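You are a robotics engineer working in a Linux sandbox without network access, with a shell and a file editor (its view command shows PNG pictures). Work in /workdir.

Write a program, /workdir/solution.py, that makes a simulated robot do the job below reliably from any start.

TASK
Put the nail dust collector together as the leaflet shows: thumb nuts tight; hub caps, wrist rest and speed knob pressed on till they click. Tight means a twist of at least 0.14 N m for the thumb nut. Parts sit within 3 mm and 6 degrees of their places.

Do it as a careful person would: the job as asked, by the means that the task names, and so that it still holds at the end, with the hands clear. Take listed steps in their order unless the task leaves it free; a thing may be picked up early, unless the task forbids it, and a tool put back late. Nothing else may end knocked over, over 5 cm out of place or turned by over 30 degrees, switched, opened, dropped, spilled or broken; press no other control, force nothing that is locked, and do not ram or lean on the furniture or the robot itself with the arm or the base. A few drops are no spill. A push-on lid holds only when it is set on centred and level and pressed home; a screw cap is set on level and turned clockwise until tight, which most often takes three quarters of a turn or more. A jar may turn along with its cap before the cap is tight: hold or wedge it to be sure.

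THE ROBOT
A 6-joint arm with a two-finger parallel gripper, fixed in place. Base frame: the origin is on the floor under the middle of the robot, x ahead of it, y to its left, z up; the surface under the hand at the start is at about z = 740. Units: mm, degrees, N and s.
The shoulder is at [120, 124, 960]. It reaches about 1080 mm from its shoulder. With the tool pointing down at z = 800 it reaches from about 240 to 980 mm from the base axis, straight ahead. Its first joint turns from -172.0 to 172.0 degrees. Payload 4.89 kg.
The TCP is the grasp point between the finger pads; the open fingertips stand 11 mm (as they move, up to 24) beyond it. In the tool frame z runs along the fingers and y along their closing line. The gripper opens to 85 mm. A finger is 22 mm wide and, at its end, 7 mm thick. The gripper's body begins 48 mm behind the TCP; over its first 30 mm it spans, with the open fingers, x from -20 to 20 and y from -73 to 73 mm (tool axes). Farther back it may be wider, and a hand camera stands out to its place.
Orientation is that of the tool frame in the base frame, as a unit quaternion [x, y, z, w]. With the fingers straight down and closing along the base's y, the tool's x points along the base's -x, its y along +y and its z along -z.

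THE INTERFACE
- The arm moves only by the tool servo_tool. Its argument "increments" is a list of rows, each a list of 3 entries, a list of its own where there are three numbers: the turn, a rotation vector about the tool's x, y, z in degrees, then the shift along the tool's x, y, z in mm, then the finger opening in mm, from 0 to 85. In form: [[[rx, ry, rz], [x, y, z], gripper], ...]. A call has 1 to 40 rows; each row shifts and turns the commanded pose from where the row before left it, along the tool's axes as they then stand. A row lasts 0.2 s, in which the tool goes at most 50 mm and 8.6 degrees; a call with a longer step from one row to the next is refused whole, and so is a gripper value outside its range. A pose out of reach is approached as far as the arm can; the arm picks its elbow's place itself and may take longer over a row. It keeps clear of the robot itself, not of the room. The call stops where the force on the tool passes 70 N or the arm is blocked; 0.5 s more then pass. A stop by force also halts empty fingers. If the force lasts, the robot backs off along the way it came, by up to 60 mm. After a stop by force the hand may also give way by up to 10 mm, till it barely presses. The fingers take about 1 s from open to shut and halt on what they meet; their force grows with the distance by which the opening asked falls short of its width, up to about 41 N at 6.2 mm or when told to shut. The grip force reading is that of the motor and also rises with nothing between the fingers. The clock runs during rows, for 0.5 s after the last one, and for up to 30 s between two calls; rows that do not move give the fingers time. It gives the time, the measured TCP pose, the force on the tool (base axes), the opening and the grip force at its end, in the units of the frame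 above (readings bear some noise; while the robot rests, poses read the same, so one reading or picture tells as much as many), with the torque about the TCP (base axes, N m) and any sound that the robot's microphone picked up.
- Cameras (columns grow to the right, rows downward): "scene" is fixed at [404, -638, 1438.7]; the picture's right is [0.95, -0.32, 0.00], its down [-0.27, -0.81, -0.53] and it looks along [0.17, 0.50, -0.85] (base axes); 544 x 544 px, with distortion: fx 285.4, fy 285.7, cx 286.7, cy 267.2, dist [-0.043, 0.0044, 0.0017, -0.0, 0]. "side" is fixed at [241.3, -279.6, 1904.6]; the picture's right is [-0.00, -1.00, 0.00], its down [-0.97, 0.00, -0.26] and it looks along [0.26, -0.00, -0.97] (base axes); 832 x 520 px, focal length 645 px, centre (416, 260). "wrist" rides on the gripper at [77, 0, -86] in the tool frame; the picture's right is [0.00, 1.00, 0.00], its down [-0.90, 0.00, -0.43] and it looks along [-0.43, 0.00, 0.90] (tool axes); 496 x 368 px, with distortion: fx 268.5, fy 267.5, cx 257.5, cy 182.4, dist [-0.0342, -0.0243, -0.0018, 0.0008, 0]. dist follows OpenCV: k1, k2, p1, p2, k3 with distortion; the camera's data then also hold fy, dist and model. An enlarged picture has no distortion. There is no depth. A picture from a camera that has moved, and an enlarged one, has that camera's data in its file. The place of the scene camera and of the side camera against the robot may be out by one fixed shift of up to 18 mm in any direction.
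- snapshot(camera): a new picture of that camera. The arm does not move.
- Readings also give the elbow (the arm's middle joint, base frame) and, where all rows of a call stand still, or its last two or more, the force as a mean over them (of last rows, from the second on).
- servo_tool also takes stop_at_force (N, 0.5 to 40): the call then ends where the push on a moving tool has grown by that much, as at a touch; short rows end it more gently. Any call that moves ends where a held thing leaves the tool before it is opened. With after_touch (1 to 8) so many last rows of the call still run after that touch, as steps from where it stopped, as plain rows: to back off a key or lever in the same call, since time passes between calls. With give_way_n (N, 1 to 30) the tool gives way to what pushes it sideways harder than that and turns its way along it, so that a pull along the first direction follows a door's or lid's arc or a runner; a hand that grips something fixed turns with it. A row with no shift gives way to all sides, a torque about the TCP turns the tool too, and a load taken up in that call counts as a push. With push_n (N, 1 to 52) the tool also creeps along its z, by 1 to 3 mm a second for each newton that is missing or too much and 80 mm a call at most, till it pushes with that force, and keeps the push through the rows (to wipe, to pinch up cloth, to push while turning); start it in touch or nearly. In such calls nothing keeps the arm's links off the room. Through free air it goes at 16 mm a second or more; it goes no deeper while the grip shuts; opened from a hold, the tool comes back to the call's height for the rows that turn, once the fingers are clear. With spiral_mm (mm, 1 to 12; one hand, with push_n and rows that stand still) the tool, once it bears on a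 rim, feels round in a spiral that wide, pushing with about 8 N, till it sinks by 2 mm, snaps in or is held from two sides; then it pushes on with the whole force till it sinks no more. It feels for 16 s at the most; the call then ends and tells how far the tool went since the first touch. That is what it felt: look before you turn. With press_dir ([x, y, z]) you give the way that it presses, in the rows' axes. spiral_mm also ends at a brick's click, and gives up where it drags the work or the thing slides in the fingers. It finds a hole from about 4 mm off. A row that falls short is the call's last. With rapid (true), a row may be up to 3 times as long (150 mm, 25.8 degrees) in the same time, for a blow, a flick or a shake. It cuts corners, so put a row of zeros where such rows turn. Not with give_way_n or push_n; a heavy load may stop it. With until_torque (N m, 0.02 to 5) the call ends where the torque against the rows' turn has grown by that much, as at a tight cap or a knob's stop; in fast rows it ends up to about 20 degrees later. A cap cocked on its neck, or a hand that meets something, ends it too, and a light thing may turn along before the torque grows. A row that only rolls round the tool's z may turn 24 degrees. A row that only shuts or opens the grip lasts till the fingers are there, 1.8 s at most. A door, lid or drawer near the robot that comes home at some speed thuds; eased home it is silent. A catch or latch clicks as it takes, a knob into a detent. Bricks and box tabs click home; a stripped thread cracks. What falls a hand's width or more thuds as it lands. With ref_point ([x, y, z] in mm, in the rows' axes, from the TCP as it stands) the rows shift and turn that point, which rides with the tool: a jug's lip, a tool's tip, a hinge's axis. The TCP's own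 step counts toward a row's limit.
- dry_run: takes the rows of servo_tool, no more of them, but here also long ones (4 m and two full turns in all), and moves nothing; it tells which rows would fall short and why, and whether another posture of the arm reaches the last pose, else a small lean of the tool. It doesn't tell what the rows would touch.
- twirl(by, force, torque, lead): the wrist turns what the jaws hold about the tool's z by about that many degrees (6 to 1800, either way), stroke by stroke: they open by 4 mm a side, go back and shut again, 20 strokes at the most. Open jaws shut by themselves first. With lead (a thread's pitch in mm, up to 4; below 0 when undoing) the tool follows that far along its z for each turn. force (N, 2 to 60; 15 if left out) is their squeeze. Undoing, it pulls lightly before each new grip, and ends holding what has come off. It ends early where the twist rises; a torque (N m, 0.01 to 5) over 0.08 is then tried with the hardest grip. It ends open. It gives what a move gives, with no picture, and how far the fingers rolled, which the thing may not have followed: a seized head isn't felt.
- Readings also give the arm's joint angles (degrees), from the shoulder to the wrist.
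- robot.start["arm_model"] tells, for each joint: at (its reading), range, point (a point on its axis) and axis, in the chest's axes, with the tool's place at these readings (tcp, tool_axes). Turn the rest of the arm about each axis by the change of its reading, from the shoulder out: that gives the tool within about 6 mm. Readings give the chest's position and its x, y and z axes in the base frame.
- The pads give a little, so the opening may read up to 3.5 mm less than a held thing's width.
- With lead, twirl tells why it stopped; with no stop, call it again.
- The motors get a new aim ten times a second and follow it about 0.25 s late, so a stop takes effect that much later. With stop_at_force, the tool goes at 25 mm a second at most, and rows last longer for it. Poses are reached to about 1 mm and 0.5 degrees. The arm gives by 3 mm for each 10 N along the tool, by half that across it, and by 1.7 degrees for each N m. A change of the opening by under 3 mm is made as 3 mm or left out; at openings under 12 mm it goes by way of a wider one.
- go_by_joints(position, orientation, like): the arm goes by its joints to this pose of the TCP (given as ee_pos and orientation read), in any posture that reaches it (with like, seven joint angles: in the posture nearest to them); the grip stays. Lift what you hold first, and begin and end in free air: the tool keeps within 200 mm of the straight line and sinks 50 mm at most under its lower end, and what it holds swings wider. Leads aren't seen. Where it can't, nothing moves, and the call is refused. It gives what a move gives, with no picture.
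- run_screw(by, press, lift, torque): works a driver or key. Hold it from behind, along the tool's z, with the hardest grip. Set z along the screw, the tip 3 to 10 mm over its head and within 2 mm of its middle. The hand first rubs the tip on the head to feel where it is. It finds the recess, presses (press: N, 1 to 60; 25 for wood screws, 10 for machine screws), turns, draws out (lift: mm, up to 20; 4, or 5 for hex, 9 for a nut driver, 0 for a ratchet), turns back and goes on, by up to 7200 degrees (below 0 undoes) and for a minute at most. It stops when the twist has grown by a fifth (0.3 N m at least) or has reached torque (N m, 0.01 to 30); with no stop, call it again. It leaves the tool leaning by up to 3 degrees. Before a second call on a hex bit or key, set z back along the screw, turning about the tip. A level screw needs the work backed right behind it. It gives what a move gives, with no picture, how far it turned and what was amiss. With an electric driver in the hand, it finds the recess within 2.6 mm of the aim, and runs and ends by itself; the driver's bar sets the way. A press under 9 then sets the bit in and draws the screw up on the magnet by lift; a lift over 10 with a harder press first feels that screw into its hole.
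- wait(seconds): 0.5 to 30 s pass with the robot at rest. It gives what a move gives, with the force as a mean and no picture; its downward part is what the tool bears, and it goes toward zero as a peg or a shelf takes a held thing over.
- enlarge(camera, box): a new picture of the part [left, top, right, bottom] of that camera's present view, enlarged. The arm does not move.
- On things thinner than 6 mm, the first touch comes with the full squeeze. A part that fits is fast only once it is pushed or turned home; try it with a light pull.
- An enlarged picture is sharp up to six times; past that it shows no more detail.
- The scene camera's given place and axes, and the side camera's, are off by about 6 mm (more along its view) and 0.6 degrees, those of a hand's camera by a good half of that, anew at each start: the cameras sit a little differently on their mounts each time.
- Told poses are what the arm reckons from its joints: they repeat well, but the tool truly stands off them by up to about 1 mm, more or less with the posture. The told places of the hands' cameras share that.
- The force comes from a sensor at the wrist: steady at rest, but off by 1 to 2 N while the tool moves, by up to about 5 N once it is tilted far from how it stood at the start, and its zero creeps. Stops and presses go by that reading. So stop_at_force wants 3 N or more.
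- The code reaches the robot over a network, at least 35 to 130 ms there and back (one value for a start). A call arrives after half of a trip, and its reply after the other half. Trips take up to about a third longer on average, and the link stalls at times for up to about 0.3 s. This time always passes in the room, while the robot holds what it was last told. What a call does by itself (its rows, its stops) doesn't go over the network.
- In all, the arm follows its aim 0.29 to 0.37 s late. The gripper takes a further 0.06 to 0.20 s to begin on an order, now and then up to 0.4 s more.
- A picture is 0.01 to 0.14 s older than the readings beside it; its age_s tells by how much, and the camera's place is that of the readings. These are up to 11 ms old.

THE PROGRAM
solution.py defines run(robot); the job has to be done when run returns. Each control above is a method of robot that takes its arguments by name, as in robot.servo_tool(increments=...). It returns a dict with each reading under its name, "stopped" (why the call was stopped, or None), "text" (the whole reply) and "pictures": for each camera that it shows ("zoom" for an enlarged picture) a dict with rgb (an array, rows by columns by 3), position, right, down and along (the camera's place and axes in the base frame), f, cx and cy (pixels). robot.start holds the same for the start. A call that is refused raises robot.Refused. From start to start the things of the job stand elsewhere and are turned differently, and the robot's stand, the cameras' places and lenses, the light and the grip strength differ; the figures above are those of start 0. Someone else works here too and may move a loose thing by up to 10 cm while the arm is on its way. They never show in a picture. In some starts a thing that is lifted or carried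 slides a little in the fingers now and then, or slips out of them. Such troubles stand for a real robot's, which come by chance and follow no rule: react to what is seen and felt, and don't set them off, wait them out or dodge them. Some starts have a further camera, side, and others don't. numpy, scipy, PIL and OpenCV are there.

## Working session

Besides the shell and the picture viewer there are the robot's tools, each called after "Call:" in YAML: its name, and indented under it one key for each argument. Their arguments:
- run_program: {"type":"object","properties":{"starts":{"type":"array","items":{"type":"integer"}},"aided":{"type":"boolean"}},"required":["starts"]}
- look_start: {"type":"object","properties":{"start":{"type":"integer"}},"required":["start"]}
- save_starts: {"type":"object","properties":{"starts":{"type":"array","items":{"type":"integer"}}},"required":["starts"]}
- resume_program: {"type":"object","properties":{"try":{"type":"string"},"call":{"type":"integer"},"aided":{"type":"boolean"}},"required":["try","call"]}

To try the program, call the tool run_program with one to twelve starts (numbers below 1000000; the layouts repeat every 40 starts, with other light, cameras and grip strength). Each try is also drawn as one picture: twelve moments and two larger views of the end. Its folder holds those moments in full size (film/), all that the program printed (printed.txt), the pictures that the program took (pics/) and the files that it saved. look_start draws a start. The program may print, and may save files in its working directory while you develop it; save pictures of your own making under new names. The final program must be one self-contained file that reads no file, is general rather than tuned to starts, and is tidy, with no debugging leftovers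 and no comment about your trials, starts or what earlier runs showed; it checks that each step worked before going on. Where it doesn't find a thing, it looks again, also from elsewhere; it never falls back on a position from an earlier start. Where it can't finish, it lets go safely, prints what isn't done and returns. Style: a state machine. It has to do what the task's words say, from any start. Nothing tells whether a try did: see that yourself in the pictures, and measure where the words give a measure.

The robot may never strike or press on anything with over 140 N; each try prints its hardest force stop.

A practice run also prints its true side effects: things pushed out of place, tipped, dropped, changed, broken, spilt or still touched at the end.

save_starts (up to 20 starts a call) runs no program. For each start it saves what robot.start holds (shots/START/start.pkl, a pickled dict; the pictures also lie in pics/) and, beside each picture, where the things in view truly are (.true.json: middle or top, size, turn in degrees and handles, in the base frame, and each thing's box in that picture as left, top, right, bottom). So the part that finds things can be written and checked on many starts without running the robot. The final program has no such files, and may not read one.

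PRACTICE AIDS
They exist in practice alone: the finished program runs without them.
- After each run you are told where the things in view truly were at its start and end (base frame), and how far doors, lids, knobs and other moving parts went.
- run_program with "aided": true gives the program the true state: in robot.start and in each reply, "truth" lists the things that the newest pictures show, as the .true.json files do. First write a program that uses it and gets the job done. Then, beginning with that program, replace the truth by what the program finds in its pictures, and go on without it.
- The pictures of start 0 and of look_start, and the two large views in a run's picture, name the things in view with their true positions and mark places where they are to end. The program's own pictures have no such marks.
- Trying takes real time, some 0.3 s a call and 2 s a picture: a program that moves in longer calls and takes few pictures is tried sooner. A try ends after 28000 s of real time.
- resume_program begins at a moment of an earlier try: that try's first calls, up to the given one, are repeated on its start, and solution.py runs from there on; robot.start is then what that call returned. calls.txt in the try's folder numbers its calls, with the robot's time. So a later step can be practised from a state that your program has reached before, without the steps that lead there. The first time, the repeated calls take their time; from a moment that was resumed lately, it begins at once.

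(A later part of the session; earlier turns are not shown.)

```bash
cd /workdir && cat src/a_geometry.py src/b_parts.py
```

```text
"""Puts the nail dust collector together as its leaflet shows.

Every part is known as a set of convex solids. The hand camera finds the parts by colour and then fits
their outlines; the same solids keep the arm clear of things. A state machine (class Job) takes the
parts one by one through locate, pick, carry, insert, fasten and check.
Units: mm, degrees, N. Poses are 4 x 4 matrices in the base frame.
"""
import itertools
import math
from dataclasses import dataclass
from functools import cached_property

import cv2
import numpy as np
from numpy.linalg import inv, norm
from scipy import ndimage
from scipy.spatial import ConvexHull
from scipy.spatial.transform import Rotation

TABLE_Z = 740.0
UP = np.array([0.0, 0.0, 1.0])


# ---------------------------------------------------------------- geometry

def shift(x=0.0, y=0.0, z=0.0):
    pose = np.eye(4)
    pose[:3, 3] = x, y, z
    return pose


def turn(x=0.0, y=0.0, z=0.0):
    """A turn by this rotation vector."""
    pose = np.eye(4)
    pose[:3, :3] = cv2.Rodrigues(np.radians([float(x), float(y), float(z)]))[0]
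    return pose


def flat(x, y, z, yaw=0.0):
    return shift(x, y, z) @ turn(z=yaw)


def nudge(step):
    """The pose for six numbers: a shift, then a rotation vector."""
    return shift(*step[:3]) @ turn(*step[3:])


def steps_of(pose):
    return np.r_[pose[:3, 3], Rotation.from_matrix(pose[:3, :3]).as_rotvec(degrees=True)]


def apply(pose, points):
    return np.asarray(points, float) @ pose[:3, :3].T + pose[:3, 3]


def unit(vectors):
    return vectors / np.maximum(norm(vectors, axis=-1, keepdims=True), 1e-9)


def wrap(angle, period=360.0):
    return (angle + period / 2) % period - period / 2


def yaw_of(pose):
    return math.degrees(math.atan2(pose[1, 0], pose[0, 0]))


def tilt_of(pose):
    return math.degrees(math.acos(np.clip(pose[2, 2], -1, 1)))


def heading(angle):
    return np.array([math.cos(math.radians(angle)), math.sin(math.radians(angle)), 0.0])


def hand_down(position, yaw, lean=0.0):
    """A tool pose with the fingers down and the camera looking toward yaw; lean swings the fingers that way."""
    return flat(*position, yaw) @ turn(y=180.0 - lean)


class Solid:
    """A convex piece of a thing. Only pieces that are 'sharp' lend their outline to a fit."""

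    def __init__(self, points, colour, sharp=True):
        self.points = np.asarray(points, float)
        self.planes = np.unique(ConvexHull(self.points).equations.round(5), axis=0)
        self.low, self.high = self.points.min(0), self.points.max(0)
        self.colour, self.sharp = colour, sharp

    def skin(self, spacing):
        """Points along all edges of the piece, at most this far apart."""
        pairs = {tuple(sorted(pair)) for face in ConvexHull(self.points).simplices
                 for pair in itertools.combinations(face, 2)}
        points = np.vstack([np.linspace(*self.points[[a, b]], 2 + int(norm(self.points[a] - self.points[b]) / spacing))
                            for a, b in pairs])
        return points[np.unique((points / (0.6 * spacing)).round(), axis=0, return_index=True)[1]]

    @cached_property
    def rim(self):
        return self.points if norm(self.high - self.low) < 100 else np.vstack([self.points, self.skin(25)])

    def distance(self, points):
        """How far each point is from the piece (a lower bound); below zero within it."""
        across = (points @ self.planes[:, :3].T + self.planes[:, 3]).max(1)
        return np.where(across > 0, np.maximum(across, norm(points - np.clip(points, self.low, self.high), axis=1)), across)

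    def inside(self, count):
        """Random points within the piece."""
        points = np.random.default_rng(0).uniform(self.low, self.high, (200 * count, 3))
        return points[self.distance(points) < 0][:count]


def box(xs, ys, zs, colour, sharp=True):
    return Solid(list(itertools.product(xs, ys, zs)), colour, sharp)


def lathe(rings, colour, at=(0, 0), sharp=True):
    """A round piece from its (radius, height) rings."""
    return Solid([radius * heading(angle) + (*at, z) for radius, z in rings for angle in range(0, 360, 12)],
                 colour, sharp)


def cushion(half_x, half_y, zs, fillet, colour):
    arc = (0, 22.5, 45, 67.5, 90)
    corner = [(half_x - fillet, half_y - fillet, (zs[1] - zs[0]) / 2 - fillet)
              + fillet * (math.cos(math.radians(up)) * heading(around) + math.sin(math.radians(up)) * UP)
              for up in arc for around in arc]
    points = np.vstack([np.array(corner) * signs for signs in itertools.product((1, -1), repeat=3)])
    return Solid(points + UP * sum(zs) / 2, colour)


def walls(half_x, half_y, thickness, zs, colour, at=(0, 0)):
    (x, y), inner_x, inner_y = at, half_x - thickness, half_y - thickness
    return ([box((x + s * inner_x, x + s * half_x), (y - half_y, y + half_y), zs, colour) for s in (1, -1)]
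            + [box((x - half_x, x + half_x), (y + s * inner_y, y + s * half_y), zs, colour) for s in (1, -1)])


# ---------------------------------------------------------------- the parts

class Kind:
    """A sort of thing. Its frame has its origin under its middle, on the face that it stands on.

    period: the turn after which it looks the same (0 for round things).
    grips: (width, direction of closing in its frame or None for any, height of the fingertips).
    spare_grips: the same, for use only when it has tipped over.
    """

    def __init__(self, name, solids, period, grips=(), spare_grips=()):
        self.name, self.solids, self.period, self.grips, self.spare_grips = name, solids, period, grips, spare_grips
        self.low = np.min([solid.low for solid in solids], axis=0)
        self.high = np.max([solid.high for solid in solids], axis=0)
        self.radius = max(norm(solid.points[:, :2], axis=1).max() for solid in solids)
        self.height = self.high[2]
        self.skin = np.vstack([solid.skin(4.0 if self.radius < 45 else 8.0) for solid in solids])
        self.corners = self.skin[ConvexHull(self.skin).vertices]

    @cached_property
    def filling(self):
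        """Points spread through the thing, in random order, and their colours."""
        solids = [solid for solid in self.solids if solid.sharp and solid.colour != "hole"]
        areas = np.array([ConvexHull(solid.points).area for solid in solids])
        groups = [solid.inside(math.ceil(200 * share)) for solid, share in zip(solids, areas / areas.sum())]
        colours = np.repeat([solid.colour for solid in solids], [len(group) for group in groups])
        order = np.random.default_rng(0).permutation(len(colours))
        return np.vstack(groups)[order], colours[order]


@dataclass(eq=False)
class Thing:
    kind: Kind
    pose: np.ndarray

    @property
    def place(self):
        return self.pose[:3, 3]

    @property
    def middle(self):
        return apply(self.pose, UP * self.kind.height / 2)

    @property
    def is_upright(self):
        return tilt_of(self.pose) < 4

    @property
    def is_on_table(self):
        return self.is_upright and self.place[2] < TABLE_Z + 2

    @property
    def skin(self):
        return apply(self.pose, self.kind.skin)

    @property
    def bottom(self):
        return self.skin[:, 2].min()

    def distance(self, points):
        """How far each point is from the thing (a lower bound)."""
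        local = apply(inv(self.pose), points)
        result = norm(local - np.clip(local, self.kind.low, self.kind.high), axis=1)
        near = np.flatnonzero(result < 80)
        if len(near):
            result[near] = np.min([solid.distance(local[near]) for solid in self.kind.solids], axis=0)
        return result


def hole(radius, z):
    return lathe([(radius, z - 0.03), (radius, z + 0.03)], "hole")


NUT_PITCH, NUT_TORQUE = 0.8, 0.2
GRILLE_SLATS = [(x, y, 3) for x in (-80, 80) for y in (-20, 0, 20)]
POCKETS = [(46, 27), (-46, 27)]
STUDS = [(109, 59), (-109, -5), (-109, 59), (109, -5)]


def base_solids():
    solids = [box((-122, 122), (-87, 87), (5, 12), "white"),
              box((-122, 122), (-87, -35.5), (5.5, 34), "white"),
              lathe([(3, 34), (3, 44), (2, 45)], "steel", (88, -61))]
    solids += [lathe([(5, 34), (5, 45), (4, 46)], "steel", (x, -61)) for x in (-75, 25)]
    solids += [lathe([(2.5, 12), (2.5, 107), (1.5, 108)], "steel", at) for at in STUDS]
    solids += [box((x - 12, x + 12), (y - 2, y + 2), (12, 22), "white", False) for x in (-60, 60) for y in (-26, 80)]
    for at in POCKETS:
        solids += walls(21.4, 21.4, 3, (12, 20), "black", at)
    return solids


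def rotor_solids():
    def blade(middle, span):
        return Solid([(14.5 + 23.7 * s) * heading(middle + 13 * s + u * (24 - 4.8 * s)) + UP * (5.9 + 3.7 * u + dz)
                      for s in span for u in (-1, -0.5, 0, 0.5, 1) for dz in (-0.5, 0.5)], "teal")

    return ([lathe([(14.9, 0), (14.9, 18)], "teal"), hole(3.35, 0), hole(3.35, 18)]
            + [blade(k * 360 / 7, span) for k in range(7) for span in ((0, 0.5), (0.5, 1))])


BASE = Kind("base", base_solids(), 360)
MOTOR = Kind("fan motor", [box((-18, 18), (-18, 18), (0, 6.5), "black"),
                           lathe([(16, 6.5), (16, 22.5), (15, 23.5)], "steel"),
                           lathe([(6, 23.5), (6, 25.5)], "gold"),
                           lathe([(3, 25.5), (3, 51), (2, 52)], "steel", sharp=False)], 90, [(32, None, 11)])
ROTOR = Kind("fan rotor", rotor_solids(), 360 / 7, [(30, None, 11.5)], [(75, None, 2)])
CAP = Kind("hub cap", [lathe([(9, 0), (9, 10.8), (6.3, 12), (3, 12.8), (0.1, 13)], "red"), hole(3.3, 0)], 0, [(18, None, 2.5)])
DUCT = Kind("fan duct", walls(96, 50, 2.8, (0, 83), "white") + [box((-2, 2), (-48, 48), (21, 59.5), "white")],
            180, [(4, 0, 47)])
FILTER = Kind("filter", walls(92, 46, 4, (0, 10), "black") + [box((-89, 89), (-43, 43), (1, 8), "paper"),
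                                                              box((-3, 3), (-41, 41), (3, 22), "black")],
              180, [(6, 0, 11.5)])
GRILLE = Kind("grille", [box((-119.5, 119.5), (-52.2, 52.2), (0, 3), "copper"), box((-6, 6), (-23.5, 23.5), (3, 16), "copper")],
              180, [(12, 0, 4.5), (48, 90, 4.5)])
NUT = Kind("thumb nut", [lathe([(9.8, 3.5), (9.8, 13)], "black"), lathe([(6.5, 0), (6.5, 3.5)], "black"),
                         hole(3, 0), hole(3, 13)], 0, [(20, None, 3)])
KNOB = Kind("speed knob", [lathe([(12.7, 0), (12.7, 14.5), (11, 15.5), (0.1, 16)], "gold"), hole(3.3, 0)], 0, [(26, None, 3)])
REST = Kind("wrist rest", [box((-74.7, 74.7), (-20.8, 20.8), (0, 15), "black"),
                           cushion(75.9, 22.4, (15, 54), 8.2, "plum")], 180, [(45, 90, 40)])
LEAFLET = Kind("leaflet", [Solid([(x + dx, y, z) for x, z in ((0, 0), (151, 262)) for dx in (0, 3) for y in (-212, 212)],
                                 "white")], 360)
BEHIND_LEAFLET = Kind("stand and wall", [
    Solid([(x, y, z) for x, z in ((3, 0), (154, 262), (180, 0)) for y in (-211, 211)], "white", False),
    box((185, 300), (-900, 900), (0, 700), "table", False)], 360)
PARTS = (DUCT, GRILLE, FILTER, REST, ROTOR, MOTOR, KNOB, CAP, NUT)


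@dataclass(eq=False)
class Seat:
    """Where a part belongs, in the frame of the base. The other figures are heights of the part over that place.

    hover: from here it goes straight down. guide: here it meets what guides it. entered: below this it is in.
    """
    kind: Kind
    pose: np.ndarray
    hover: float
    guide: float
    entered: float = 1.5
    joint: str = "loose"


def leaflet_steps():
    return ([Seat(MOTOR, shift(*at, 12), 45, 8) for at in POCKETS]
            + [Seat(ROTOR, shift(*at, 38), 75, 26) for at in POCKETS]
            + [Seat(CAP, shift(*at, 56), 40, 8, 4.5, "click") for at in POCKETS]
            + [Seat(DUCT, shift(0, 27, 12), 115, 10),
               Seat(FILTER, shift(0, 27, 72.5), 70, 22.5),
               Seat(GRILLE, shift(0, 27, 95), 60, 13)]
            + [Seat(NUT, shift(*at, 98), 40, 10, 6.5, "thread") for at in STUDS]
            + [Seat(KNOB, shift(88, -61, 34), 40, 11, 6, "click"),
               Seat(REST, shift(-25, -61, 34), 90, 12, 7, "click")])


class Scene:
    """What is known to stand on the table. surface holds points at which the table is known to be."""

    def __init__(self):
        self.base = self.leaflet = None
        self.loose, self.filled, self.surface = [], [], []
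        self.empty = leaflet_steps()

    def on_base(self, seat):
        return Thing(seat.kind, self.base.pose @ seat.pose)

    def assembly(self):
        """The base and all that is on it, as one kind of thing."""
        return Kind(BASE.name, BASE.solids + [Solid(apply(seat.pose, solid.points), solid.colour, solid.sharp)
                                              for seat in self.filled for solid in seat.kind.solids], 360)

    def finished(self):
        """What will stand there when the job is done."""
        return [thing for thing in self.things() if thing not in self.loose] + [*map(self.on_base, self.empty)]

    def things(self, but=None):
        things = [self.leaflet, Thing(BEHIND_LEAFLET, self.leaflet.pose)] if self.leaflet else []
        things += [self.base, *map(self.on_base, self.filled)] if self.base else []
        return [thing for thing in things + self.loose
                if not (but and thing.kind is but.kind and norm(thing.place - but.place) < 5)]
```

```bash
cd /workdir && cat src/c_vision.py
```

```text
# ---------------------------------------------------------------- seeing: outlines

# Colours against the table's, on a log scale: (lightness, red over green, blue over green), and how much each varies.
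COLOURS = {"table": ((-0.1, 0.01, -0.01), (0.3, 0.04, 0.035)),
           "white": ((0.12, 0.15, -0.125), (0.3, 0.035, 0.035)),
           "steel": ((-0.35, 0.13, -0.11), (0.25, 0.04, 0.04)),
           "black": ((-1.1, 0.08, -0.05), (0.28, 0.07, 0.07)),
           "hole": ((-1.7, 0.1, -0.06), (0.2, 0.07, 0.07)),
           "hand": ((-1.3, 0.12, -0.1), (0.3, 0.05, 0.05)),
           "teal": ((-0.5, -0.65, -0.06), (0.35, 0.22, 0.06)),
           "red": ((-0.48, 0.87, -0.16), (0.3, 0.2, 0.08)),
           "gold": ((-0.35, 0.27, -0.57), (0.4, 0.08, 0.12)),
           "plum": ((-0.54, 0.53, 0.11), (0.25, 0.1, 0.06)),
           "copper": ((-0.35, 0.32, -0.17), (0.25, 0.1, 0.07)),
           "paper": ((-0.48, 0.19, -0.27), (0.25, 0.035, 0.04))}
HUES = np.array([[1 / 3, 1 / 3, 1 / 3], [1, -1, 0], [0, -1, 1]], np.float32)
EDGE_INSET = 0.34
CAMERA = shift(76.5, 0, -86.4) @ turn(y=-25.5) @ turn(z=90)


def tones(logs):
    """Log colours on a scale on which a change of hue counts for more than shade does."""
    return logs - 0.55 * logs.mean(-1, keepdims=True)


LIT = {name: tones(inv(HUES) @ middle) for name, (middle, _) in COLOURS.items()}
SHADED = dict(LIT, white=LIT["white"] - 0.2, steel=LIT["steel"] + 0.25)


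def blurred(rgb, width):
    return cv2.GaussianBlur(rgb.astype(np.float32), (0, 0), width) + 12


def sample(image, pixels):
    """The image's values at a grid of pixels."""
    return cv2.remap(image, pixels.astype(np.float32), None, cv2.INTER_LINEAR, borderMode=cv2.BORDER_REPLICATE)


def hues_of(rgb):
    return np.log(blurred(rgb, 0.8)) @ HUES.T


def table_colour(hues, guess=None):
    """The colour of the table, which serves as the white balance. It is the bluest of the large surfaces."""
    hues = hues.reshape(-1, 3)
    lit = hues[hues[:, 0] > 4.3]
    if guess is None:
        order = np.argsort(lit[:, 1] - lit[:, 2])
        guess = np.median(lit[order[:len(order) // 4]], axis=0)
    table = lit[norm(lit[:, 1:] - guess[1:], axis=1) < 0.06]
    return np.median(table, axis=0) if len(table) > 0.03 * len(hues) else guess


class View:
    """A picture of the hand camera.

    mount corrects the told place of the camera, table is the table's colour, and hiding lists what is in the way.
    """

    def __init__(self, picture, mount, table, hiding=()):
        self.rgb, self.mount, self.table, self.hiding = picture["rgb"], mount, table, list(hiding)
        self.size = np.array(self.rgb.shape[1::-1])
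        self.focus = np.array([picture["f"], picture.get("fy", picture["f"])])
        self.centre = np.array([picture["cx"], picture["cy"]]) - 0.5
        self.warp = np.array(picture["dist"], float) if "dist" in picture else None
        self.told = shift(*picture["position"])
        self.told[:3, :3] = Rotation.from_matrix(
            np.column_stack([picture["right"], picture["down"], picture["along"]])).as_matrix()

    @property
    def pose(self):
        return self.told @ self.mount

    @cached_property
    def tones(self):
        """The log scale is taken as straight about each pixel's surroundings, so that it doesn't shift edges."""
        around = blurred(self.rgb, 3.5)
        return tones(np.log(around) + blurred(self.rgb, 0.7) / around - 1)

    @cached_property
    def shares(self):
        """For each colour, a map of how surely each pixel has it."""
        hues = hues_of(self.rgb)
        hues -= table_colour(hues, self.table)
        odds = {name: (1 + (((hues - middle) / spread) ** 2).sum(2) / 6) ** -4.5
                for name, (middle, spread) in COLOURS.items() if name not in ("hole", "hand")}
        total = sum(odds.values()) + 0.003
        shares = {name: (odd / total).astype(np.float32) for name, odd in odds.items()}
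        white, steel, black = shares["white"], shares["steel"], shares["black"]
        return dict(shares, white=white + 0.8 * steel, steel=steel + white + 0.5 * black,
                    black=black + 0.3 * steel, hole=black + 0.3 * steel)

    def project(self, points):
        local = apply(inv(self.pose), points)
        x, y = (local[:, :2] / np.maximum(local[:, 2:], 1.0)).T
        if self.warp is not None:
            k1, k2, p1, p2, k3 = self.warp
            r2 = np.minimum(x * x + y * y, 1.6)
            radial = 1 + r2 * (k1 + r2 * (k2 + r2 * k3))
            x, y = (x * radial + 2 * p1 * x * y + p2 * (r2 + 2 * x * x),
                    y * radial + 2 * p2 * x * y + p1 * (r2 + 2 * y * y))
        return np.column_stack([x, y]) * self.focus + self.centre

    def shows(self, pixels):
        return ((pixels > 3) & (pixels < self.size - 4)).all(1)

    def render(self, things):
        """Maps at half the picture's size: how far off the nearest thing is, and its colour."""
        pixels = np.stack(np.meshgrid(*(np.arange(0.5, size, 2) for size in self.size)), axis=-1)
        ideal = cv2.undistortPoints((pixels.reshape(-1, 2) - self.centre) / self.focus, np.eye(3), self.warp)[:, 0]
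        rays = unit(np.column_stack([ideal, np.ones(len(ideal))]))
        return [values.reshape(pixels.shape[:2])
                for values in cast([*self.hiding, *things], self.pose[:3, 3], apply(self.pose, rays))]


def cast(things, eye, points):
    """What the rays from the eye through the points meet first: how far beyond the point (mm), and its colour."""
    rays, depth = unit(points - eye), norm(points - eye, axis=1)
    first = (TABLE_Z - 1 - eye[2]) / np.minimum(rays[:, 2], -1e-6)
    colour = np.full(len(points), "table", object)
    for thing in things:
        origin, local = apply(inv(thing.pose), eye), rays @ thing.pose[:3, :3]
        for solid in thing.kind.solids:
            middle = (solid.low + solid.high) / 2 - origin
            near = np.flatnonzero(middle @ middle - (local @ middle) ** 2 < norm(solid.high - solid.low) ** 2 / 4)
            if len(near):
                slope = local[near] @ solid.planes[:, :3].T
                at = -(solid.planes[:, :3] @ origin + solid.planes[:, 3]) / np.where(slope == 0, 1e-9, slope)
                enter, leave = np.where(slope < 0, at, -1e9).max(1), np.where(slope >= 0, at, 1e9).min(1)
                hit = (0 < enter) & (enter < leave) & (enter < first[near])
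                first[near[hit]], colour[near[hit]] = enter[hit], solid.colour
    return first - depth, colour


class Outline:
    """The edges of a thing that should show in a view, and how strongly the picture has an edge near each.

    reach (mm) is how far to either side is searched.
    """

    def __init__(self, view, thing, others, reach):
        self.view = view
        eye = view.pose[:3, 3]
        points, along, outward, own = self._silhouettes(thing)
        pixel = norm(points - eye, axis=1, keepdims=True) / view.focus[0]
        scene = [thing, *view.hiding, *others]
        beyond, inner = cast(scene, eye, points - 1.2 * pixel * outward)
        outer = cast(scene, eye, points + 1.5 * pixel * outward)[1]
        keep = (view.shows(view.project(points)) & (inner == own) & (outer != own) & (outer != "hand")
                & (cast(scene, eye, points)[0] > -0.8))
        self.points, self.pixel = points[keep], pixel[keep, 0]
        self.count = len(self.points)
        if self.count:
            self.own, self.outer = own[keep], outer[keep]
            self._probe(along[keep], outward[keep], max(2.5, reach / np.median(self.pixel)))

    def _silhouettes(self, thing):
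        eye, found = self.view.pose[:3, 3], [(np.zeros((0, 3)),) * 3 + (np.zeros(0, object),)]
        for solid in thing.kind.solids:
            corners = apply(thing.pose, solid.points)
            local = apply(inv(self.view.pose), corners)
            if not solid.sharp or local[:, 2].min() < 5:
                continue
            pixels = (local[:, :2] / local[:, 2:] * self.view.focus).astype(np.float32)
            start = cv2.convexHull(pixels, returnPoints=False)[:, 0]
            end = np.roll(start, -1)
            lengths = norm(pixels[end] - pixels[start], axis=1)
            run = np.r_[0, np.cumsum(lengths)]
            at = np.linspace(0, run[-1], int(np.clip(run[-1] / 5, 10, 500)), endpoint=False) + 0.01
            side = np.searchsorted(run, at) - 1
            chord = corners[end[side]] - corners[start[side]]
            points = corners[start[side]] + chord * ((at - run[side]) / lengths[side])[:, None]
            outward = unit(np.cross(chord, points - eye))
            outward *= np.sign(((points - corners.mean(0)) * outward).sum(1))[:, None]
            found.append((points, unit(chord), outward, np.full(len(points), solid.colour, object)))
        return [np.concatenate(column) for column in zip(*found)]

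    def _probe(self, along, outward, reach):
        view = self.view
        pixels = view.project(self.points)
        tangent = unit(view.project(self.points + 0.1 * along) - pixels)
        normal = tangent[:, ::-1] * (1, -1)
        normal *= np.sign(((view.project(self.points + 0.1 * outward) - pixels) * normal).sum(1))[:, None]
        self.gradient = np.column_stack([((view.project(self.points + 0.1 * axis) - pixels) * normal).sum(1) / 0.1
                                         for axis in np.eye(3)])
        offsets = np.arange(-2 * math.ceil(reach) - 2, 2 * math.ceil(reach) + 3) / 2
        grid = (pixels - EDGE_INSET * normal)[:, None] + offsets[:, None] * normal[:, None]
        profile = sum(sample(view.tones, grid + aside * tangent[:, None]) for aside in (-1.2, 0, 1.2)) / 3
        contrasts = unit(np.array([[tone[a] - tone[b] for tone in (LIT, SHADED)] for a, b in zip(self.outer, self.own)]))
        self.offsets, self.grid = offsets[1:-1], grid[:, 1:-1]
        self.strength = ((profile[:, 2:] - profile[:, :-2]) @ contrasts.transpose(0, 2, 1) * (1, 0.6)).max(2)

    @cached_property
    def evidence(self):
        """Like strength, from 0 to 1; an edge counts for less unless the right colours lie on its two sides."""
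        sides = np.zeros(self.strength.shape, np.float32)
        for colours, sign in ((self.outer, 1), (self.own, -1)):
            for colour in set(colours):
                sides[colours == colour] += sign * sample(self.view.shares[colour], self.grid[colours == colour])
        step = cv2.filter2D(sides, -1, np.array([[-0.2] * 5 + [0] * 3 + [0.2] * 5]), borderType=cv2.BORDER_REPLICATE)
        return (np.tanh(np.maximum(self.strength, 0) / 0.1) * (0.15 + 0.85 * np.clip(step, 0, 1))).astype(np.float32)

    def jacobian(self, frame):
        """Pixels of edge travel for each mm and degree that the thing moves in this frame."""
        lever = np.cross(self.points - frame[:3, 3], self.gradient)
        return np.hstack([self.gradient @ frame[:3, :3], np.radians(lever @ frame[:3, :3])])

    def edges(self):
        """For each point: how far off the picture's edge is (pixels), and whether there is one."""
        left, middle, right = self.strength[:, :-2], self.strength[:, 1:-1], self.strength[:, 2:]
        peaks = np.where((middle >= left) & (middle >= right), middle, 0)
        best = np.argmax(peaks * np.exp(-0.8 * (self.offsets[1:-1] / self.offsets[-1]) ** 2), axis=1)
        a, b, c, peak = (values[np.arange(self.count), best] for values in (left, middle, right, peaks))
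        between = np.clip(0.5 * (a - c) / np.minimum(a - 2 * b + c, -1e-6), -0.5, 0.5)
        return self.offsets[best + 1] + 0.5 * between, peak > 0.025

    def support(self, travel, slack):
        """The edge strength met by each column of edge travels, allowing for some pixels of slack."""
        width = 2 * int(2 * slack) + 1
        strength = np.pad(cv2.blur(cv2.dilate(self.evidence, np.ones((1, width))), (width, 1)), ((0, 0), (1, 1)))
        column = np.clip(((travel - self.offsets[0]) * 2 + 1.5).astype(int), 0, strength.shape[1] - 1)
        return np.take_along_axis(strength, column, axis=1).sum(0)

    def matched(self):
        offset, found = self.edges()
        return (found & (abs(offset) < 0.9 + 0.2 / self.pixel)).sum()

    def equations(self, jacobian, step, slack):
        """Robust normal equations for a step; points along one edge share their errors, so they weigh little."""
        offset, found = self.edges()
        noise = np.hypot(0.4, 0.12 / self.pixel)
        miss = (offset - jacobian @ step) / np.maximum(1.5 * noise, slack / self.pixel)
        weighted = jacobian.T * (found / (1 + miss ** 2) ** 2 / noise ** 2 * min(1, 40 / self.count))
        return weighted @ jacobian, weighted @ offset


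def search_step(outlines, frame, spread):
    """The step within the spread that lays the outlines on the most edges, by narrowing random search."""
    random = np.random.default_rng(0)
    jacobians = [outline.jacobian(frame) for outline in outlines]
    travel = np.median(np.concatenate([norm(jacobian * spread, axis=1) for jacobian in jacobians]))
    steps = random.uniform(-1, 1, (3000, 6)) * spread
    for share in (0.14, 0.06, 0.025):
        score = sum(o.support(j @ steps.T, share * travel) for o, j in zip(outlines, jacobians))
        score *= 1 - 0.04 * ((steps / np.maximum(spread, 1e-6)) ** 2).sum(1)
        best = steps[np.argsort(-score)[:20]]
        steps = np.repeat(best, 60, axis=0) + random.normal(0, 0.6 * share, (1200, 6)) * spread
    return best[0]


def fit(views, thing, others, spread, frame=None):
    """Lays the thing's outline on the pictures.

    spread: how far it may be off, along and about the axes of the frame (its own, if none is given).
    Returns the fitted thing, and the share of its outline that was found.
    """
    spread = np.asarray(spread, float)
    frame = thing.pose if frame is None else frame
    offset = inv(frame) @ thing.pose
    prior = np.diag(1 / np.maximum(spread, 1e-3) ** 2)
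    wide = spread[:3].max() + np.radians(spread[3:].max()) * thing.kind.radius
    total = np.zeros(6)
    for reach in (wide, 1.5, 0.8, 0.6) if wide > 1.5 else (wide, 0.8, 0.6):
        thing = Thing(thing.kind, frame @ nudge(total) @ offset)
        outlines = [o for o in (Outline(view, thing, others, reach) for view in views) if o.count]
        count = sum(outline.count for outline in outlines)
        if count < 12:
            return thing, 0.0
        moved = frame @ shift(*total[:3])
        if reach > 1.5:
            total = search_step(outlines, moved, spread)
            continue
        step, jacobians = np.zeros(6), [outline.jacobian(moved) for outline in outlines]
        for slack in (reach / 2, reach / 4, 0):
            sums = [o.equations(j, step, slack) for o, j in zip(outlines, jacobians)]
            step = np.linalg.solve(prior + sum(s[0] for s in sums), sum(s[1] for s in sums) - prior @ total)
        total = total + step
    return Thing(thing.kind, frame @ nudge(total) @ offset), sum(outline.matched() for outline in outlines) / count


def shown(views, thing, others):
    """How many points of the thing's outline the views should show."""
    return sum(Outline(view, thing, others, 0).count for view in views)


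def calibrate(views, thing, others):
    """Fits the camera's mount and the thing's pose to views of the thing from all sides."""
    prior = np.diag(1 / np.array([4, 4, 8, 0.6, 0.6, 0.6, 20, 20, 0.5, 1e-3, 1e-3, 20]) ** 2)
    pose, total = thing.pose, np.zeros(12)
    for reach in (8, 6, 4, 2.5, 1.5, 0.8, 0.6):
        outlines = [o for o in (Outline(view, thing, others, reach) for view in views) if o.count]
        jacobians = [np.hstack([-o.jacobian(o.view.pose), o.jacobian(thing.pose)]) for o in outlines]
        step = np.zeros(12)
        for slack in (reach, reach / 2, reach / 4):
            sums = [o.equations(j, step, slack) for o, j in zip(outlines, jacobians)]
            step = np.linalg.solve(prior + sum(s[0] for s in sums), sum(s[1] for s in sums) - prior @ total)
        total += step
        thing = Thing(thing.kind, pose @ nudge(total[6:]))
        for view in views:
            view.mount = nudge(total[:6])
    return nudge(total[:6]), thing, sum(o.matched() for o in outlines) / max(1, sum(o.count for o in outlines))
```

```bash
cd /workdir && cat src/d_search.py src/e_arm.py
```

```text
# ---------------------------------------------------------------- seeing: finding things

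def cover(view, things, grow):
    """A map of the pixels that these things take up, grown by some pixels."""
    mask = np.zeros(view.size[::-1], np.uint8)
    for thing in things:
        for solid in thing.kind.solids:
            points = apply(thing.pose, solid.rim)
            local = apply(inv(view.pose), points)
            points = points[(local[:, 2] > 10) & (norm(local[:, :2], axis=1) < 3 * local[:, 2])]
            if len(points) > 2:
                cv2.fillConvexPoly(mask, cv2.convexHull(view.project(points).round().astype(np.int32)), 1)
    return cv2.dilate(mask, np.ones((2 * grow + 1, 2 * grow + 1), np.uint8))


def likeness(views, thing, others):
    """How well the pictures' colours agree with the thing where it should show (0 to 1), and how much of it shows."""
    points = apply(thing.pose, thing.kind.filling[0])
    agreed, shown = [], np.zeros(len(points), bool)
    for view in views:
        pixels, eye = view.project(points), view.pose[:3, 3]
        beyond, colours = cast([thing], eye, points)
        seen = view.shows(pixels) & (beyond < cast([*view.hiding, *others], eye, points)[0]) & (colours != "table")
        agreed += [view.shares[colour][y, x] for colour, (x, y) in zip(colours[seen], pixels[seen].round().astype(int))]
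        shown |= seen
    return np.mean(agreed) if agreed else 0.0, shown.mean()


def is_taken(thing, known):
    """Whether known things already take up the thing's place."""
    points = apply(thing.pose, thing.kind.filling[0])
    return any((other.distance(points) < 1).mean() > 0.3 for other in known)


def pattern(thing, rise):
    """Points in the thing whose colour shows from above, their colours, and a ring of points just outside it.

    The points are raised toward its surface by this much at most.
    """
    inside, colours = apply(thing.pose, thing.kind.filling[0]), thing.kind.filling[1]
    beyond, on_top = cast([thing], thing.place + 1e4 * UP, inside)
    inside[:, 2] += np.minimum(-beyond, rise)
    skin, top = thing.skin, thing.bottom + 130
    shown = np.flatnonzero(((on_top == colours) | (on_top == "hole")) & (inside[:, 2] < top))[:70]
    sides = ConvexHull(skin[:, :2]).equations
    depths = skin[:, :2] @ sides[:, :2].T + sides[:, 2]
    outer = np.random.default_rng(0).permutation(np.flatnonzero((depths.max(1) > -1.5) & (skin[:, 2] < top)))[:50]
    ring = skin[outer]
    ring[:, :2] += (5 + 0.07 * thing.kind.radius) * sides[depths[outer].argmax(1), :2]
    return inside[shown], colours[shown], ring


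class Chart:
    """The colours that the views show over a patch of the table, level by level, where no known thing hides them."""

    def __init__(self, views, known, middle, half, cell):
        self.views, self.known, self.cell = views, known, cell
        self.low = np.asarray(middle[:2]) - half
        self.grid = np.stack(np.meshgrid(*(np.arange(low, low + 2 * size, cell)
                                           for low, size in zip(self.low, np.broadcast_to(half, 2)))), axis=-1)
        self.clear = [1 - np.maximum(cover(view, known, 1), cover(view, view.hiding, 7)).astype(np.float32)
                      for view in views]
        self.pixels, self.levels = {}, {}

    def level(self, colour, z):
        """The share of this colour at this height; a guess where nothing shows."""
        if z not in self.pixels:
            points = np.column_stack([self.grid.reshape(-1, 2), np.full(self.grid[..., 0].size, z)])
            self.pixels[z] = [view.project(points).reshape(self.grid.shape).astype(np.float32) for view in self.views]
        if (colour, z) not in self.levels:
            share, weight = 0.02, 0.05
            for view, clear, pixels in zip(self.views, self.clear, self.pixels[z]):
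                share = share + cv2.remap(view.shares[colour] * clear, pixels, None, cv2.INTER_LINEAR)
                weight = weight + cv2.remap(clear, pixels, None, cv2.INTER_LINEAR)
            self.levels[colour, z] = share / weight
        return self.levels[colour, z]

    def mean(self, points, colours, yaw, step):
        """For each place on the chart: the mean share of the points' colours, with the points turned and set there."""
        cells = (apply(turn(z=yaw), points)[:, :2] / self.cell).round().astype(int)
        rows, columns = self.grid.shape[:2]
        total = np.zeros((rows, columns), np.float32)
        for (x, y), z, colour in zip(cells, points[:, 2], colours):
            level = self.level(colour, step * round(z / step))
            if abs(x) < columns and abs(y) < rows:
                total[max(0, -y):rows - max(0, y), max(0, -x):columns - max(0, x)] += \
                    level[max(0, y):rows + min(0, y), max(0, x):columns + min(0, x)]
        return total / len(points)

    def guesses(self, lying, count):
        """The likeliest poses of a thing that lies like this one, but elsewhere and turned."""
        kind = lying.kind
        inside, colours, ring = pattern(lying, 15)
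        period = (kind.period if kind.period >= 90 else 1) if tilt_of(lying.pose) < 20 else 360
        first, last = (-60, 60) if kind is LEAFLET else (0, period)
        step = max(6, round(kind.height / 10))
        best, yaws = np.zeros(self.grid.shape[:2], np.float32), np.zeros(self.grid.shape[:2])
        for yaw in np.arange(first, last, np.clip(500 / kind.radius, 3, 22.5)):
            if lying.bottom < TABLE_Z + 1:
                around = self.mean(ring, ["table"] * len(ring), yaw, step)
            else:
                around = 1 - self.mean(ring, [max(colours, key=list(colours).count)] * len(ring), yaw, step)
            score = self.mean(inside, colours, yaw, step) * (0.25 + 0.75 * around)
            yaws[score > best] = yaw
            best = np.maximum(best, score)
        found = []
        while len(found) < count and best.max() > 0.2:
            row, column = np.unravel_index(best.argmax(), best.shape)
            found.append((best[row, column], flat(*self.grid[row, column], 0, yaws[row, column]) @ lying.pose))
            best[norm(self.grid - self.grid[row, column], axis=2) < np.clip(0.8 * kind.radius, 16, 60)] = 0
        return found


class Block:
    """The colours of a kind of thing in a block of space, as far as the known things don't account for them."""

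    ALIKE = {"white": ("white", "steel"), "steel": ("white", "steel", "black"), "black": ("black", "hole", "steel")}

    def __init__(self, views, known, kind, low, high, cell):
        self.kind, self.low, self.cell = kind, np.asarray(low, float), cell
        self.grid = np.stack(np.meshgrid(*(np.arange(a, b, cell) for a, b in zip(low, high)), indexing="ij"), axis=-1)
        cells, self.colours = self.grid.reshape(-1, 3), sorted(set(kind.filling[1]))
        shares, weights = np.full((2, len(self.colours), len(cells)), [[[0.1]], [[0.5]]], np.float32)
        for view in views:
            depth, behind = view.render(known)
            masked = cover(view, [*view.hiding, *(thing for thing in known if thing.kind is LEAFLET)], 3)[::2, ::2]
            pixels = view.project(cells)
            seen = np.flatnonzero(view.shows(pixels))
            x, y = pixels[seen].round().astype(int).T
            free = (norm(cells[seen] - view.pose[:3, 3], axis=1) < depth[y // 2, x // 2] + cell) & ~masked[y // 2, x // 2].astype(bool)
            for share, weight, colour in zip(shares, weights, self.colours):
                alike = ndimage.binary_dilation(np.isin(behind, self.ALIKE.get(colour, colour)))
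                telling = free & ~alike[y // 2, x // 2]
                share[seen] += telling * view.shares[colour][y, x]
                weight[seen] += telling
        self.shares = (shares / weights).reshape(-1, *self.grid.shape[:3])

    def rule_out(self, place):
        self.shares[:, norm(self.grid - place, axis=3) < 0.6 * self.kind.radius + 12] = 0

    def mean(self, points, colour, turns, places):
        """For each turn and place: the mean share of the colour at the points, with the points turned and set there."""
        cells = ((points @ turns.transpose(0, 2, 1) + places[:, None] - self.low) / self.cell).round().astype(int)
        within = np.clip(cells, 0, np.array(self.grid.shape[:3]) - 1)
        shares = self.shares[(self.colours.index(colour), *within.transpose(2, 0, 1))]
        return (shares * (cells == within).all(2)).mean(1)

    def guess(self, tilt):
        """The likeliest pose in which the thing is tipped by about this angle, and its score; by random search."""
        kind, random = self.kind, np.random.default_rng(0)
        lying = turn(x=tilt) @ shift(z=-kind.height / 2)
        lifted = shift(z=TABLE_Z + 100)
        inside, colours, ring = pattern(Thing(kind, lifted @ lying), 0)
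        groups = {colour: inside[colours == colour] - lifted[:3, 3] for colour in set(colours)}
        main = max(groups, key=lambda colour: len(groups[colour]))
        mass = np.prod([ndimage.uniform_filter(self.shares[self.colours.index(colour)], round(0.7 * kind.radius / self.cell))
                        for colour in groups], axis=0).ravel()
        odds = np.maximum(mass.astype(float) - 0.3 * mass.max(), 1e-9) ** 2
        steps = np.column_stack([self.grid.reshape(-1, 3)[random.choice(len(mass), 6000, p=odds / odds.sum())],
                                 random.normal(0, 12, (6000, 2)), random.uniform(-180, 180, 6000)])
        for share in (1, 0.7, 0.5, 0.35, 0.25, 0.15, 0.1, 0):
            turns = (Rotation.from_rotvec(steps[:, 3:] * (0, 0, 1), degrees=True)
                     * Rotation.from_rotvec(steps[:, 3:] * (1, 1, 0), degrees=True)).as_matrix()
            steps[:, 2] = np.maximum(steps[:, 2], TABLE_Z - (turns[:, 2] @ apply(lying, kind.corners).T).min(1))
            means = [self.mean(points, colour, turns, steps[:, :3]) for colour, points in groups.items()]
            score = (np.prod(means, axis=0) ** (1 / len(means))
                     * (1 - 0.75 * self.mean(ring - lifted[:3, 3], main, turns, steps[:, :3]))
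                     * (1 - 0.1 * (norm(steps[:, 3:5], axis=1) / 45) ** 2))
            best = np.argsort(-score)[:50]
            pose = shift(*steps[best[0], :3])
            pose[:3, :3] = turns[best[0]]
            noise = random.normal(0, share, (2000, 6)) * np.repeat([0.12 * kind.radius + self.cell, 10], 3)
            steps = np.repeat(steps[best], 40, axis=0) + noise * (np.arange(2000) % 40 > 0)[:, None]
        return score.max(), Thing(kind, pose @ lying)


def tilts(kind):
    """The ways in which a kind of thing may lie: upright, on its side and, unless it has a shaft, upside down."""
    return (0, 90) if kind is MOTOR else (0, 90, 180)


def settle(views, kind, middle, known):
    """Fits a thing that may lie in any way about this place; None if there is none."""
    half = norm(kind.high - kind.low) / 2 + 10
    block = Block(views, known, kind, np.maximum(middle - half, (-1e4, -1e4, TABLE_Z)), middle + half, half / 30)

    def refine(thing, play, swing):
        spread = (play, play, play, swing, swing, 26 if kind is ROTOR else min(swing, kind.period))
        thing, quality = fit(views, thing, known, spread, thing.pose @ shift(z=kind.height / 2))
        support = min(thing.bottom - TABLE_Z, *(min(other.distance(thing.skin).min(),
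                                                    max(0, thing.distance(other.skin).min())) for other in known))
        colour = likeness(views, thing, known)[0]
        merit = (quality - 0.25) * shown(views, thing, known) * colour ** 0.5 / (1 + (support / 8) ** 2)
        DEBUG.append((tilt_of(thing.pose), swing, quality, support, (merit, colour), thing))
        return merit, quality > 0.42 and colour > 0.3 and abs(support) < 12 and not is_taken(thing, known), thing

    found = []
    for tilt in tilts(kind):
        guess = block.guess(tilt)[1]
        found += [refine(Thing(kind, flat(*guess.middle, yaw) @ shift(*-guess.middle) @ guess.pose), 2 + half / 20, 20)
                  for yaw in (range(0, 360, 45) if tilt == 90 else (0,))]
    found.sort(key=lambda entry: -entry[0])
    found = [refine(refine(thing, 2 + half / 30, 12)[2], 1.5, 4) for _, _, thing in found[:3]]
    _, is_there, best = max(found, key=lambda entry: entry[0])
    if best.is_upright:
        best.pose = flat(*best.middle[:2], TABLE_Z if best.is_on_table else best.place[2], yaw_of(best.pose))
    return best if is_there else None


DEBUG = []
# ---------------------------------------------------------------- the arm

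def tip_length(gap):
    """How far the fingertips stand beyond the TCP; they swing on links as they close."""
    return math.sqrt(57.5 ** 2 - (gap / 2 - 5.5) ** 2) - 33


_hands = {}


def hand_kind(gap):
    """The gripper at this opening, in the tool frame."""
    gap = round(gap)
    if gap not in _hands:
        tip, inner = tip_length(gap), gap / 2
        solids = [box((-20, 20), (-38, 38), (-90, -48), "hand")]
        for s in (1, -1):
            linkage = [(inner + 1, tip - 38), (inner + 14, tip - 35), (inner + 31, tip - 50),
                       (57 + gap / 5, -62), (57 + gap / 5, -80), (5, -80), (5, -65)]
            solids += [box((-11, 11), (s * inner, s * (inner + 7.5)), (tip - 38, tip), "hand"),
                       box((-7.5, 7.5), (s * (inner + 7), s * (inner + 14)), (tip - 38, tip - 8), "hand"),
                       Solid([(x, s * y, z) for x in (-19, 19) for y, z in linkage], "hand")]
        _hands[gap] = Kind("hand", solids, 360)
    return _hands[gap]


HAND_BALLS = np.array([(0, 0, -90, 42), (0, 0, -125, 42), (0, 0, -160, 42), (0, 0, -200, 44),
                       (82, 0, -98, 27), (55, 0, -112, 16), (-42, 0, -108, 28)], float)


class Kinematics:
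    """The arm's posture for a tool pose, with the elbow up."""

    def __init__(self, model, chest):
        points, axes = np.array(model["point"]), np.array(model["axis"])
        across = axes[1]
        self.root = points[0] + chest
        self.upper, self.fore = (norm(np.cross(points[i + 1] - points[i], across)) for i in (2, 3))
        self.side = (points[6] - points[0]) @ across
        self.link = abs((points[6] - points[5]) @ axes[5])
        self.hand = (model["tcp"] - points[5]) @ axes[6]
        self.limits = np.array(model["range"])[[0, 1, 3, 4, 5, 6]] + [(3, -3), (3, -3), (8, -8), (3, -3), (3, -3), (4, -4)]

    def polar(self, position):
        x, y = position[:2] - self.root[:2]
        return math.hypot(x, y), math.degrees(math.atan2(y, x))

    def solve(self, pose):
        """The joint angles, and balls (x, y, z, radius) that cover forearm and wrist; None if out of reach."""
        fingers = pose[:3, 2]
        wrist = pose[:3, 3] - self.hand * fingers
        radius, bearing = self.polar(wrist)
        if radius < 1.6 * self.side:
            return None
        swing = bearing - math.degrees(math.asin(self.side / radius))
        ahead, across = heading(swing), heading(swing + 90)
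        link = unit(np.cross(fingers, across))
        bend = wrist - self.link * link - self.side * across
        out, up = (bend - self.root) @ ahead, (bend - self.root)[2]
        cosine = (out * out + up * up - self.upper ** 2 - self.fore ** 2) / (2 * self.upper * self.fore)
        if abs(cosine) > 1:
            return None
        elbow = math.acos(cosine)
        lift = math.atan2(out, up) - math.atan2(self.fore * math.sin(elbow), self.upper + self.fore * cosine)
        roll = math.atan2(fingers @ np.cross(link, -pose[:3, 0]), link @ -pose[:3, 0])
        joints = np.r_[swing, np.degrees([lift, elbow, lift + elbow + math.atan2(link[2], link @ ahead),
                                          math.acos(fingers @ across), roll])]
        if (joints < self.limits[:, 0]).any() or (joints > self.limits[:, 1]).any():
            return None
        knee = self.root + self.upper * (math.sin(lift) * ahead + math.cos(lift) * UP)
        balls = [(*(bend + share * (knee - bend)), 46) for share in np.linspace(0, 0.8, 9)]
        balls += [(*(bend + aside * across), 50) for aside in (-30, 45, 90, 134, 165)]
        balls += [(*(wrist - back * link), 50) for back in (0, 50)]
        return joints, np.array(balls)


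def lowest_of_hand(pose, gap):
    """The height of the hand's lowest point, with a margin under its bulky parts."""
    return min(apply(pose, hand_kind(gap).corners)[:, 2].min(),
               (apply(pose, HAND_BALLS[:, :3])[:, 2] - HAND_BALLS[:, 3]).min() - 8)


def clearance(pose, gap, balls, things, load=None):
    """The least distance of hand, arm and load (a thing in the tool frame) from the things."""
    points = [apply(pose, hand_kind(gap).skin)]
    if load:
        points.append(apply(pose @ load.pose, load.kind.skin))
    points = np.vstack(points)
    centres = np.vstack([apply(pose, HAND_BALLS[:, :3]), balls[:, :3]])
    radii = np.r_[HAND_BALLS[:, 3], balls[:, 3]]
    least = min(30.0, (centres[:, 2] - radii).min() - TABLE_Z)
    lowest = points[:, 2].min()
    for thing in things:
        least = min(least, (thing.distance(centres) - radii).min())
        if lowest < thing.place[2] + thing.kind.height + 30 and norm(thing.place[:2] - pose[:2, 3]) < thing.kind.radius + 200:
            least = min(least, thing.distance(points).min())
    return least


class Trouble(Exception):
    """A step didn't work."""


class Slip(Trouble):
    """The fingers have lost their part."""


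class Arm:
    """Moves the tool and keeps the newest readings.

    aim is the commanded pose, from which the rows count; load is the part in the hand, in the tool frame.
    """

    def __init__(self, robot):
        self.robot = robot
        self.kinematics = Kinematics(robot.start["arm_model"], np.array(robot.start["chest position"]))
        self.opening, self.aim, self.load, self.heard = 85.0, np.eye(4), None, ""
        self.note(robot.start)

    @property
    def held(self):
        return Thing(self.load.kind, self.pose @ self.load.pose)

    @property
    def is_gripping(self):
        return self.gap > self.opening + (3.5 if self.opening else 2)

    @property
    def has_clicked(self):
        """Whether a part was heard to snap on, and not to pop off again."""
        return self.heard.rfind("snap") > self.heard.rfind("pop")

    def note(self, reply, trust=1.0):
        """Takes the readings; trust is how far the aim is moved to the pose that was reached."""
        self.reply = reply
        self.pose = shift(*reply["ee_pos"])
        self.pose[:3, :3] = Rotation.from_quat(reply["orientation"]).as_matrix()
        self.aim = self.aim @ nudge(trust * steps_of(inv(self.aim) @ self.pose))
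        self.gap = reply["finger_gap"]
        self.heard += str(reply.get("heard", ""))
        return reply

    def still(self, count):
        return [[[0, 0, 0], [0, 0, 0], self.opening]] * count

    def send(self, rows, **options):
        """Runs the rows; returns why they stopped, or None."""
        for first in range(0, len(rows), 40):
            some = rows[first:first + 40]
            reply = self.robot.servo_tool(increments=some, **options)
            for rotation, translation, _ in some:
                self.aim = self.aim @ nudge([*translation, *rotation])
            length = sum(norm(row[1]) for row in some)
            self.note(reply, 1.0 if reply["stopped"] or "push_n" in options else min(0.7, 0.25 + length / 800))
            if self.load and ("left the tool" in str(reply["stopped"]) or not self.is_gripping):
                raise Slip(f"the {self.load.kind.name} slipped out of the fingers")
            if reply["stopped"]:
                return reply["stopped"]
        return None

    def rows(self, poses):
        steps = [steps_of(inv(a) @ b) for a, b in zip([self.aim, *poses], poses)]
        return [[step[3:].tolist(), step[:3].tolist(), self.opening] for step in steps]

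    def between(self, start, goal, stride):
        """Poses from start to goal. The tool turns the way round that the last joint allows."""
        ends = []
        for pose in (start, goal):
            axis = np.cross(-UP, pose[:3, 2])
            lean = unit(axis) * math.degrees(math.atan2(norm(axis), -pose[2, 2]))
            yaw = yaw_of(turn(*-lean) @ pose @ turn(y=180))
            radius, bearing = self.kinematics.polar(pose[:3, 3] - self.kinematics.hand * pose[:3, 2])
            swing = bearing - math.degrees(math.asin(min(1, self.kinematics.side / radius)))
            ends.append(np.r_[pose[:3, 3], lean[:2], swing + wrap(yaw - swing)])
        change = ends[1] - ends[0]
        count = max(1, math.ceil(norm(change[:3]) / stride), math.ceil(norm(change[3:]) / (8 if norm(ends[0][3:5]) + norm(ends[1][3:5]) < 30 else 6)))
        return [shift(*v[:3]) @ turn(v[3], v[4]) @ turn(z=v[5]) @ turn(y=180)
                for v in np.linspace(*ends, count + 1)[1:]]

    def slide(self, goal, stride=10.0, rest=1, **options):
        """Goes straight to the goal; returns why it stopped short, or None."""
        return self.send(self.rows(self.between(self.aim, goal, stride)) + self.still(rest), **options)

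    def set_fingers(self, opening):
        self.opening = min(85.0, float(opening))
        self.send(self.still(1))

    def push(self, force, **options):
        """Pushes along the fingers, then eases off, so that the arm isn't left under strain."""
        self.send(self.still(10), push_n=force, **options)
        self.send(self.still(6), push_n=4)

    def twirl(self, angle):
        """Screws a nut down by this angle at most; returns how far it went and whether it is tight."""
        reply = self.note(self.robot.twirl(by=angle, force=20, torque=NUT_TORQUE, lead=NUT_PITCH))
        self.opening = self.gap
        return abs(reply["fingers rolled"]), "torque asked" in str(reply["stopped"])


class Eye:
    """Takes pictures with the hand camera."""

    def __init__(self, robot, arm):
        self.robot, self.arm, self.mount = robot, arm, np.eye(4)
        picture = robot.start["pictures"]["wrist"]
        self.lens = View(picture, self.mount, table_colour(hues_of(picture["rgb"])))

    def look(self, things=(), margin=0.0):
        """The whole picture, or the part of it that shows the things with a margin (mm) all round."""
        if things:
            lens = self.lens
            lens.told, lens.mount = self.arm.pose @ CAMERA, self.mount
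            points = np.vstack([thing.skin + margin * heading(a) for thing in things for a in (0, 90, 180, 270)])
            pixels = np.clip(lens.project(points), 0, lens.size)
            low, high = pixels.min(0), pixels.max(0)
            size = lens.size * np.clip(((high - low + 8) / lens.size).max(), 1 / 6, 1)
            corner = np.clip((low + high - size) / 2, 0, lens.size - size)
            reply = self.robot.enlarge(camera="wrist", box=[int(v) for v in (*corner, *(corner + size))])
        else:
            reply = self.robot.snapshot(camera="wrist")
        self.arm.heard += str(reply.get("heard", ""))
        hand = Thing(hand_kind(self.arm.gap), self.arm.pose)
        return View(reply["pictures"]["zoom" if things else "wrist"], self.mount, self.lens.table, [hand])
```

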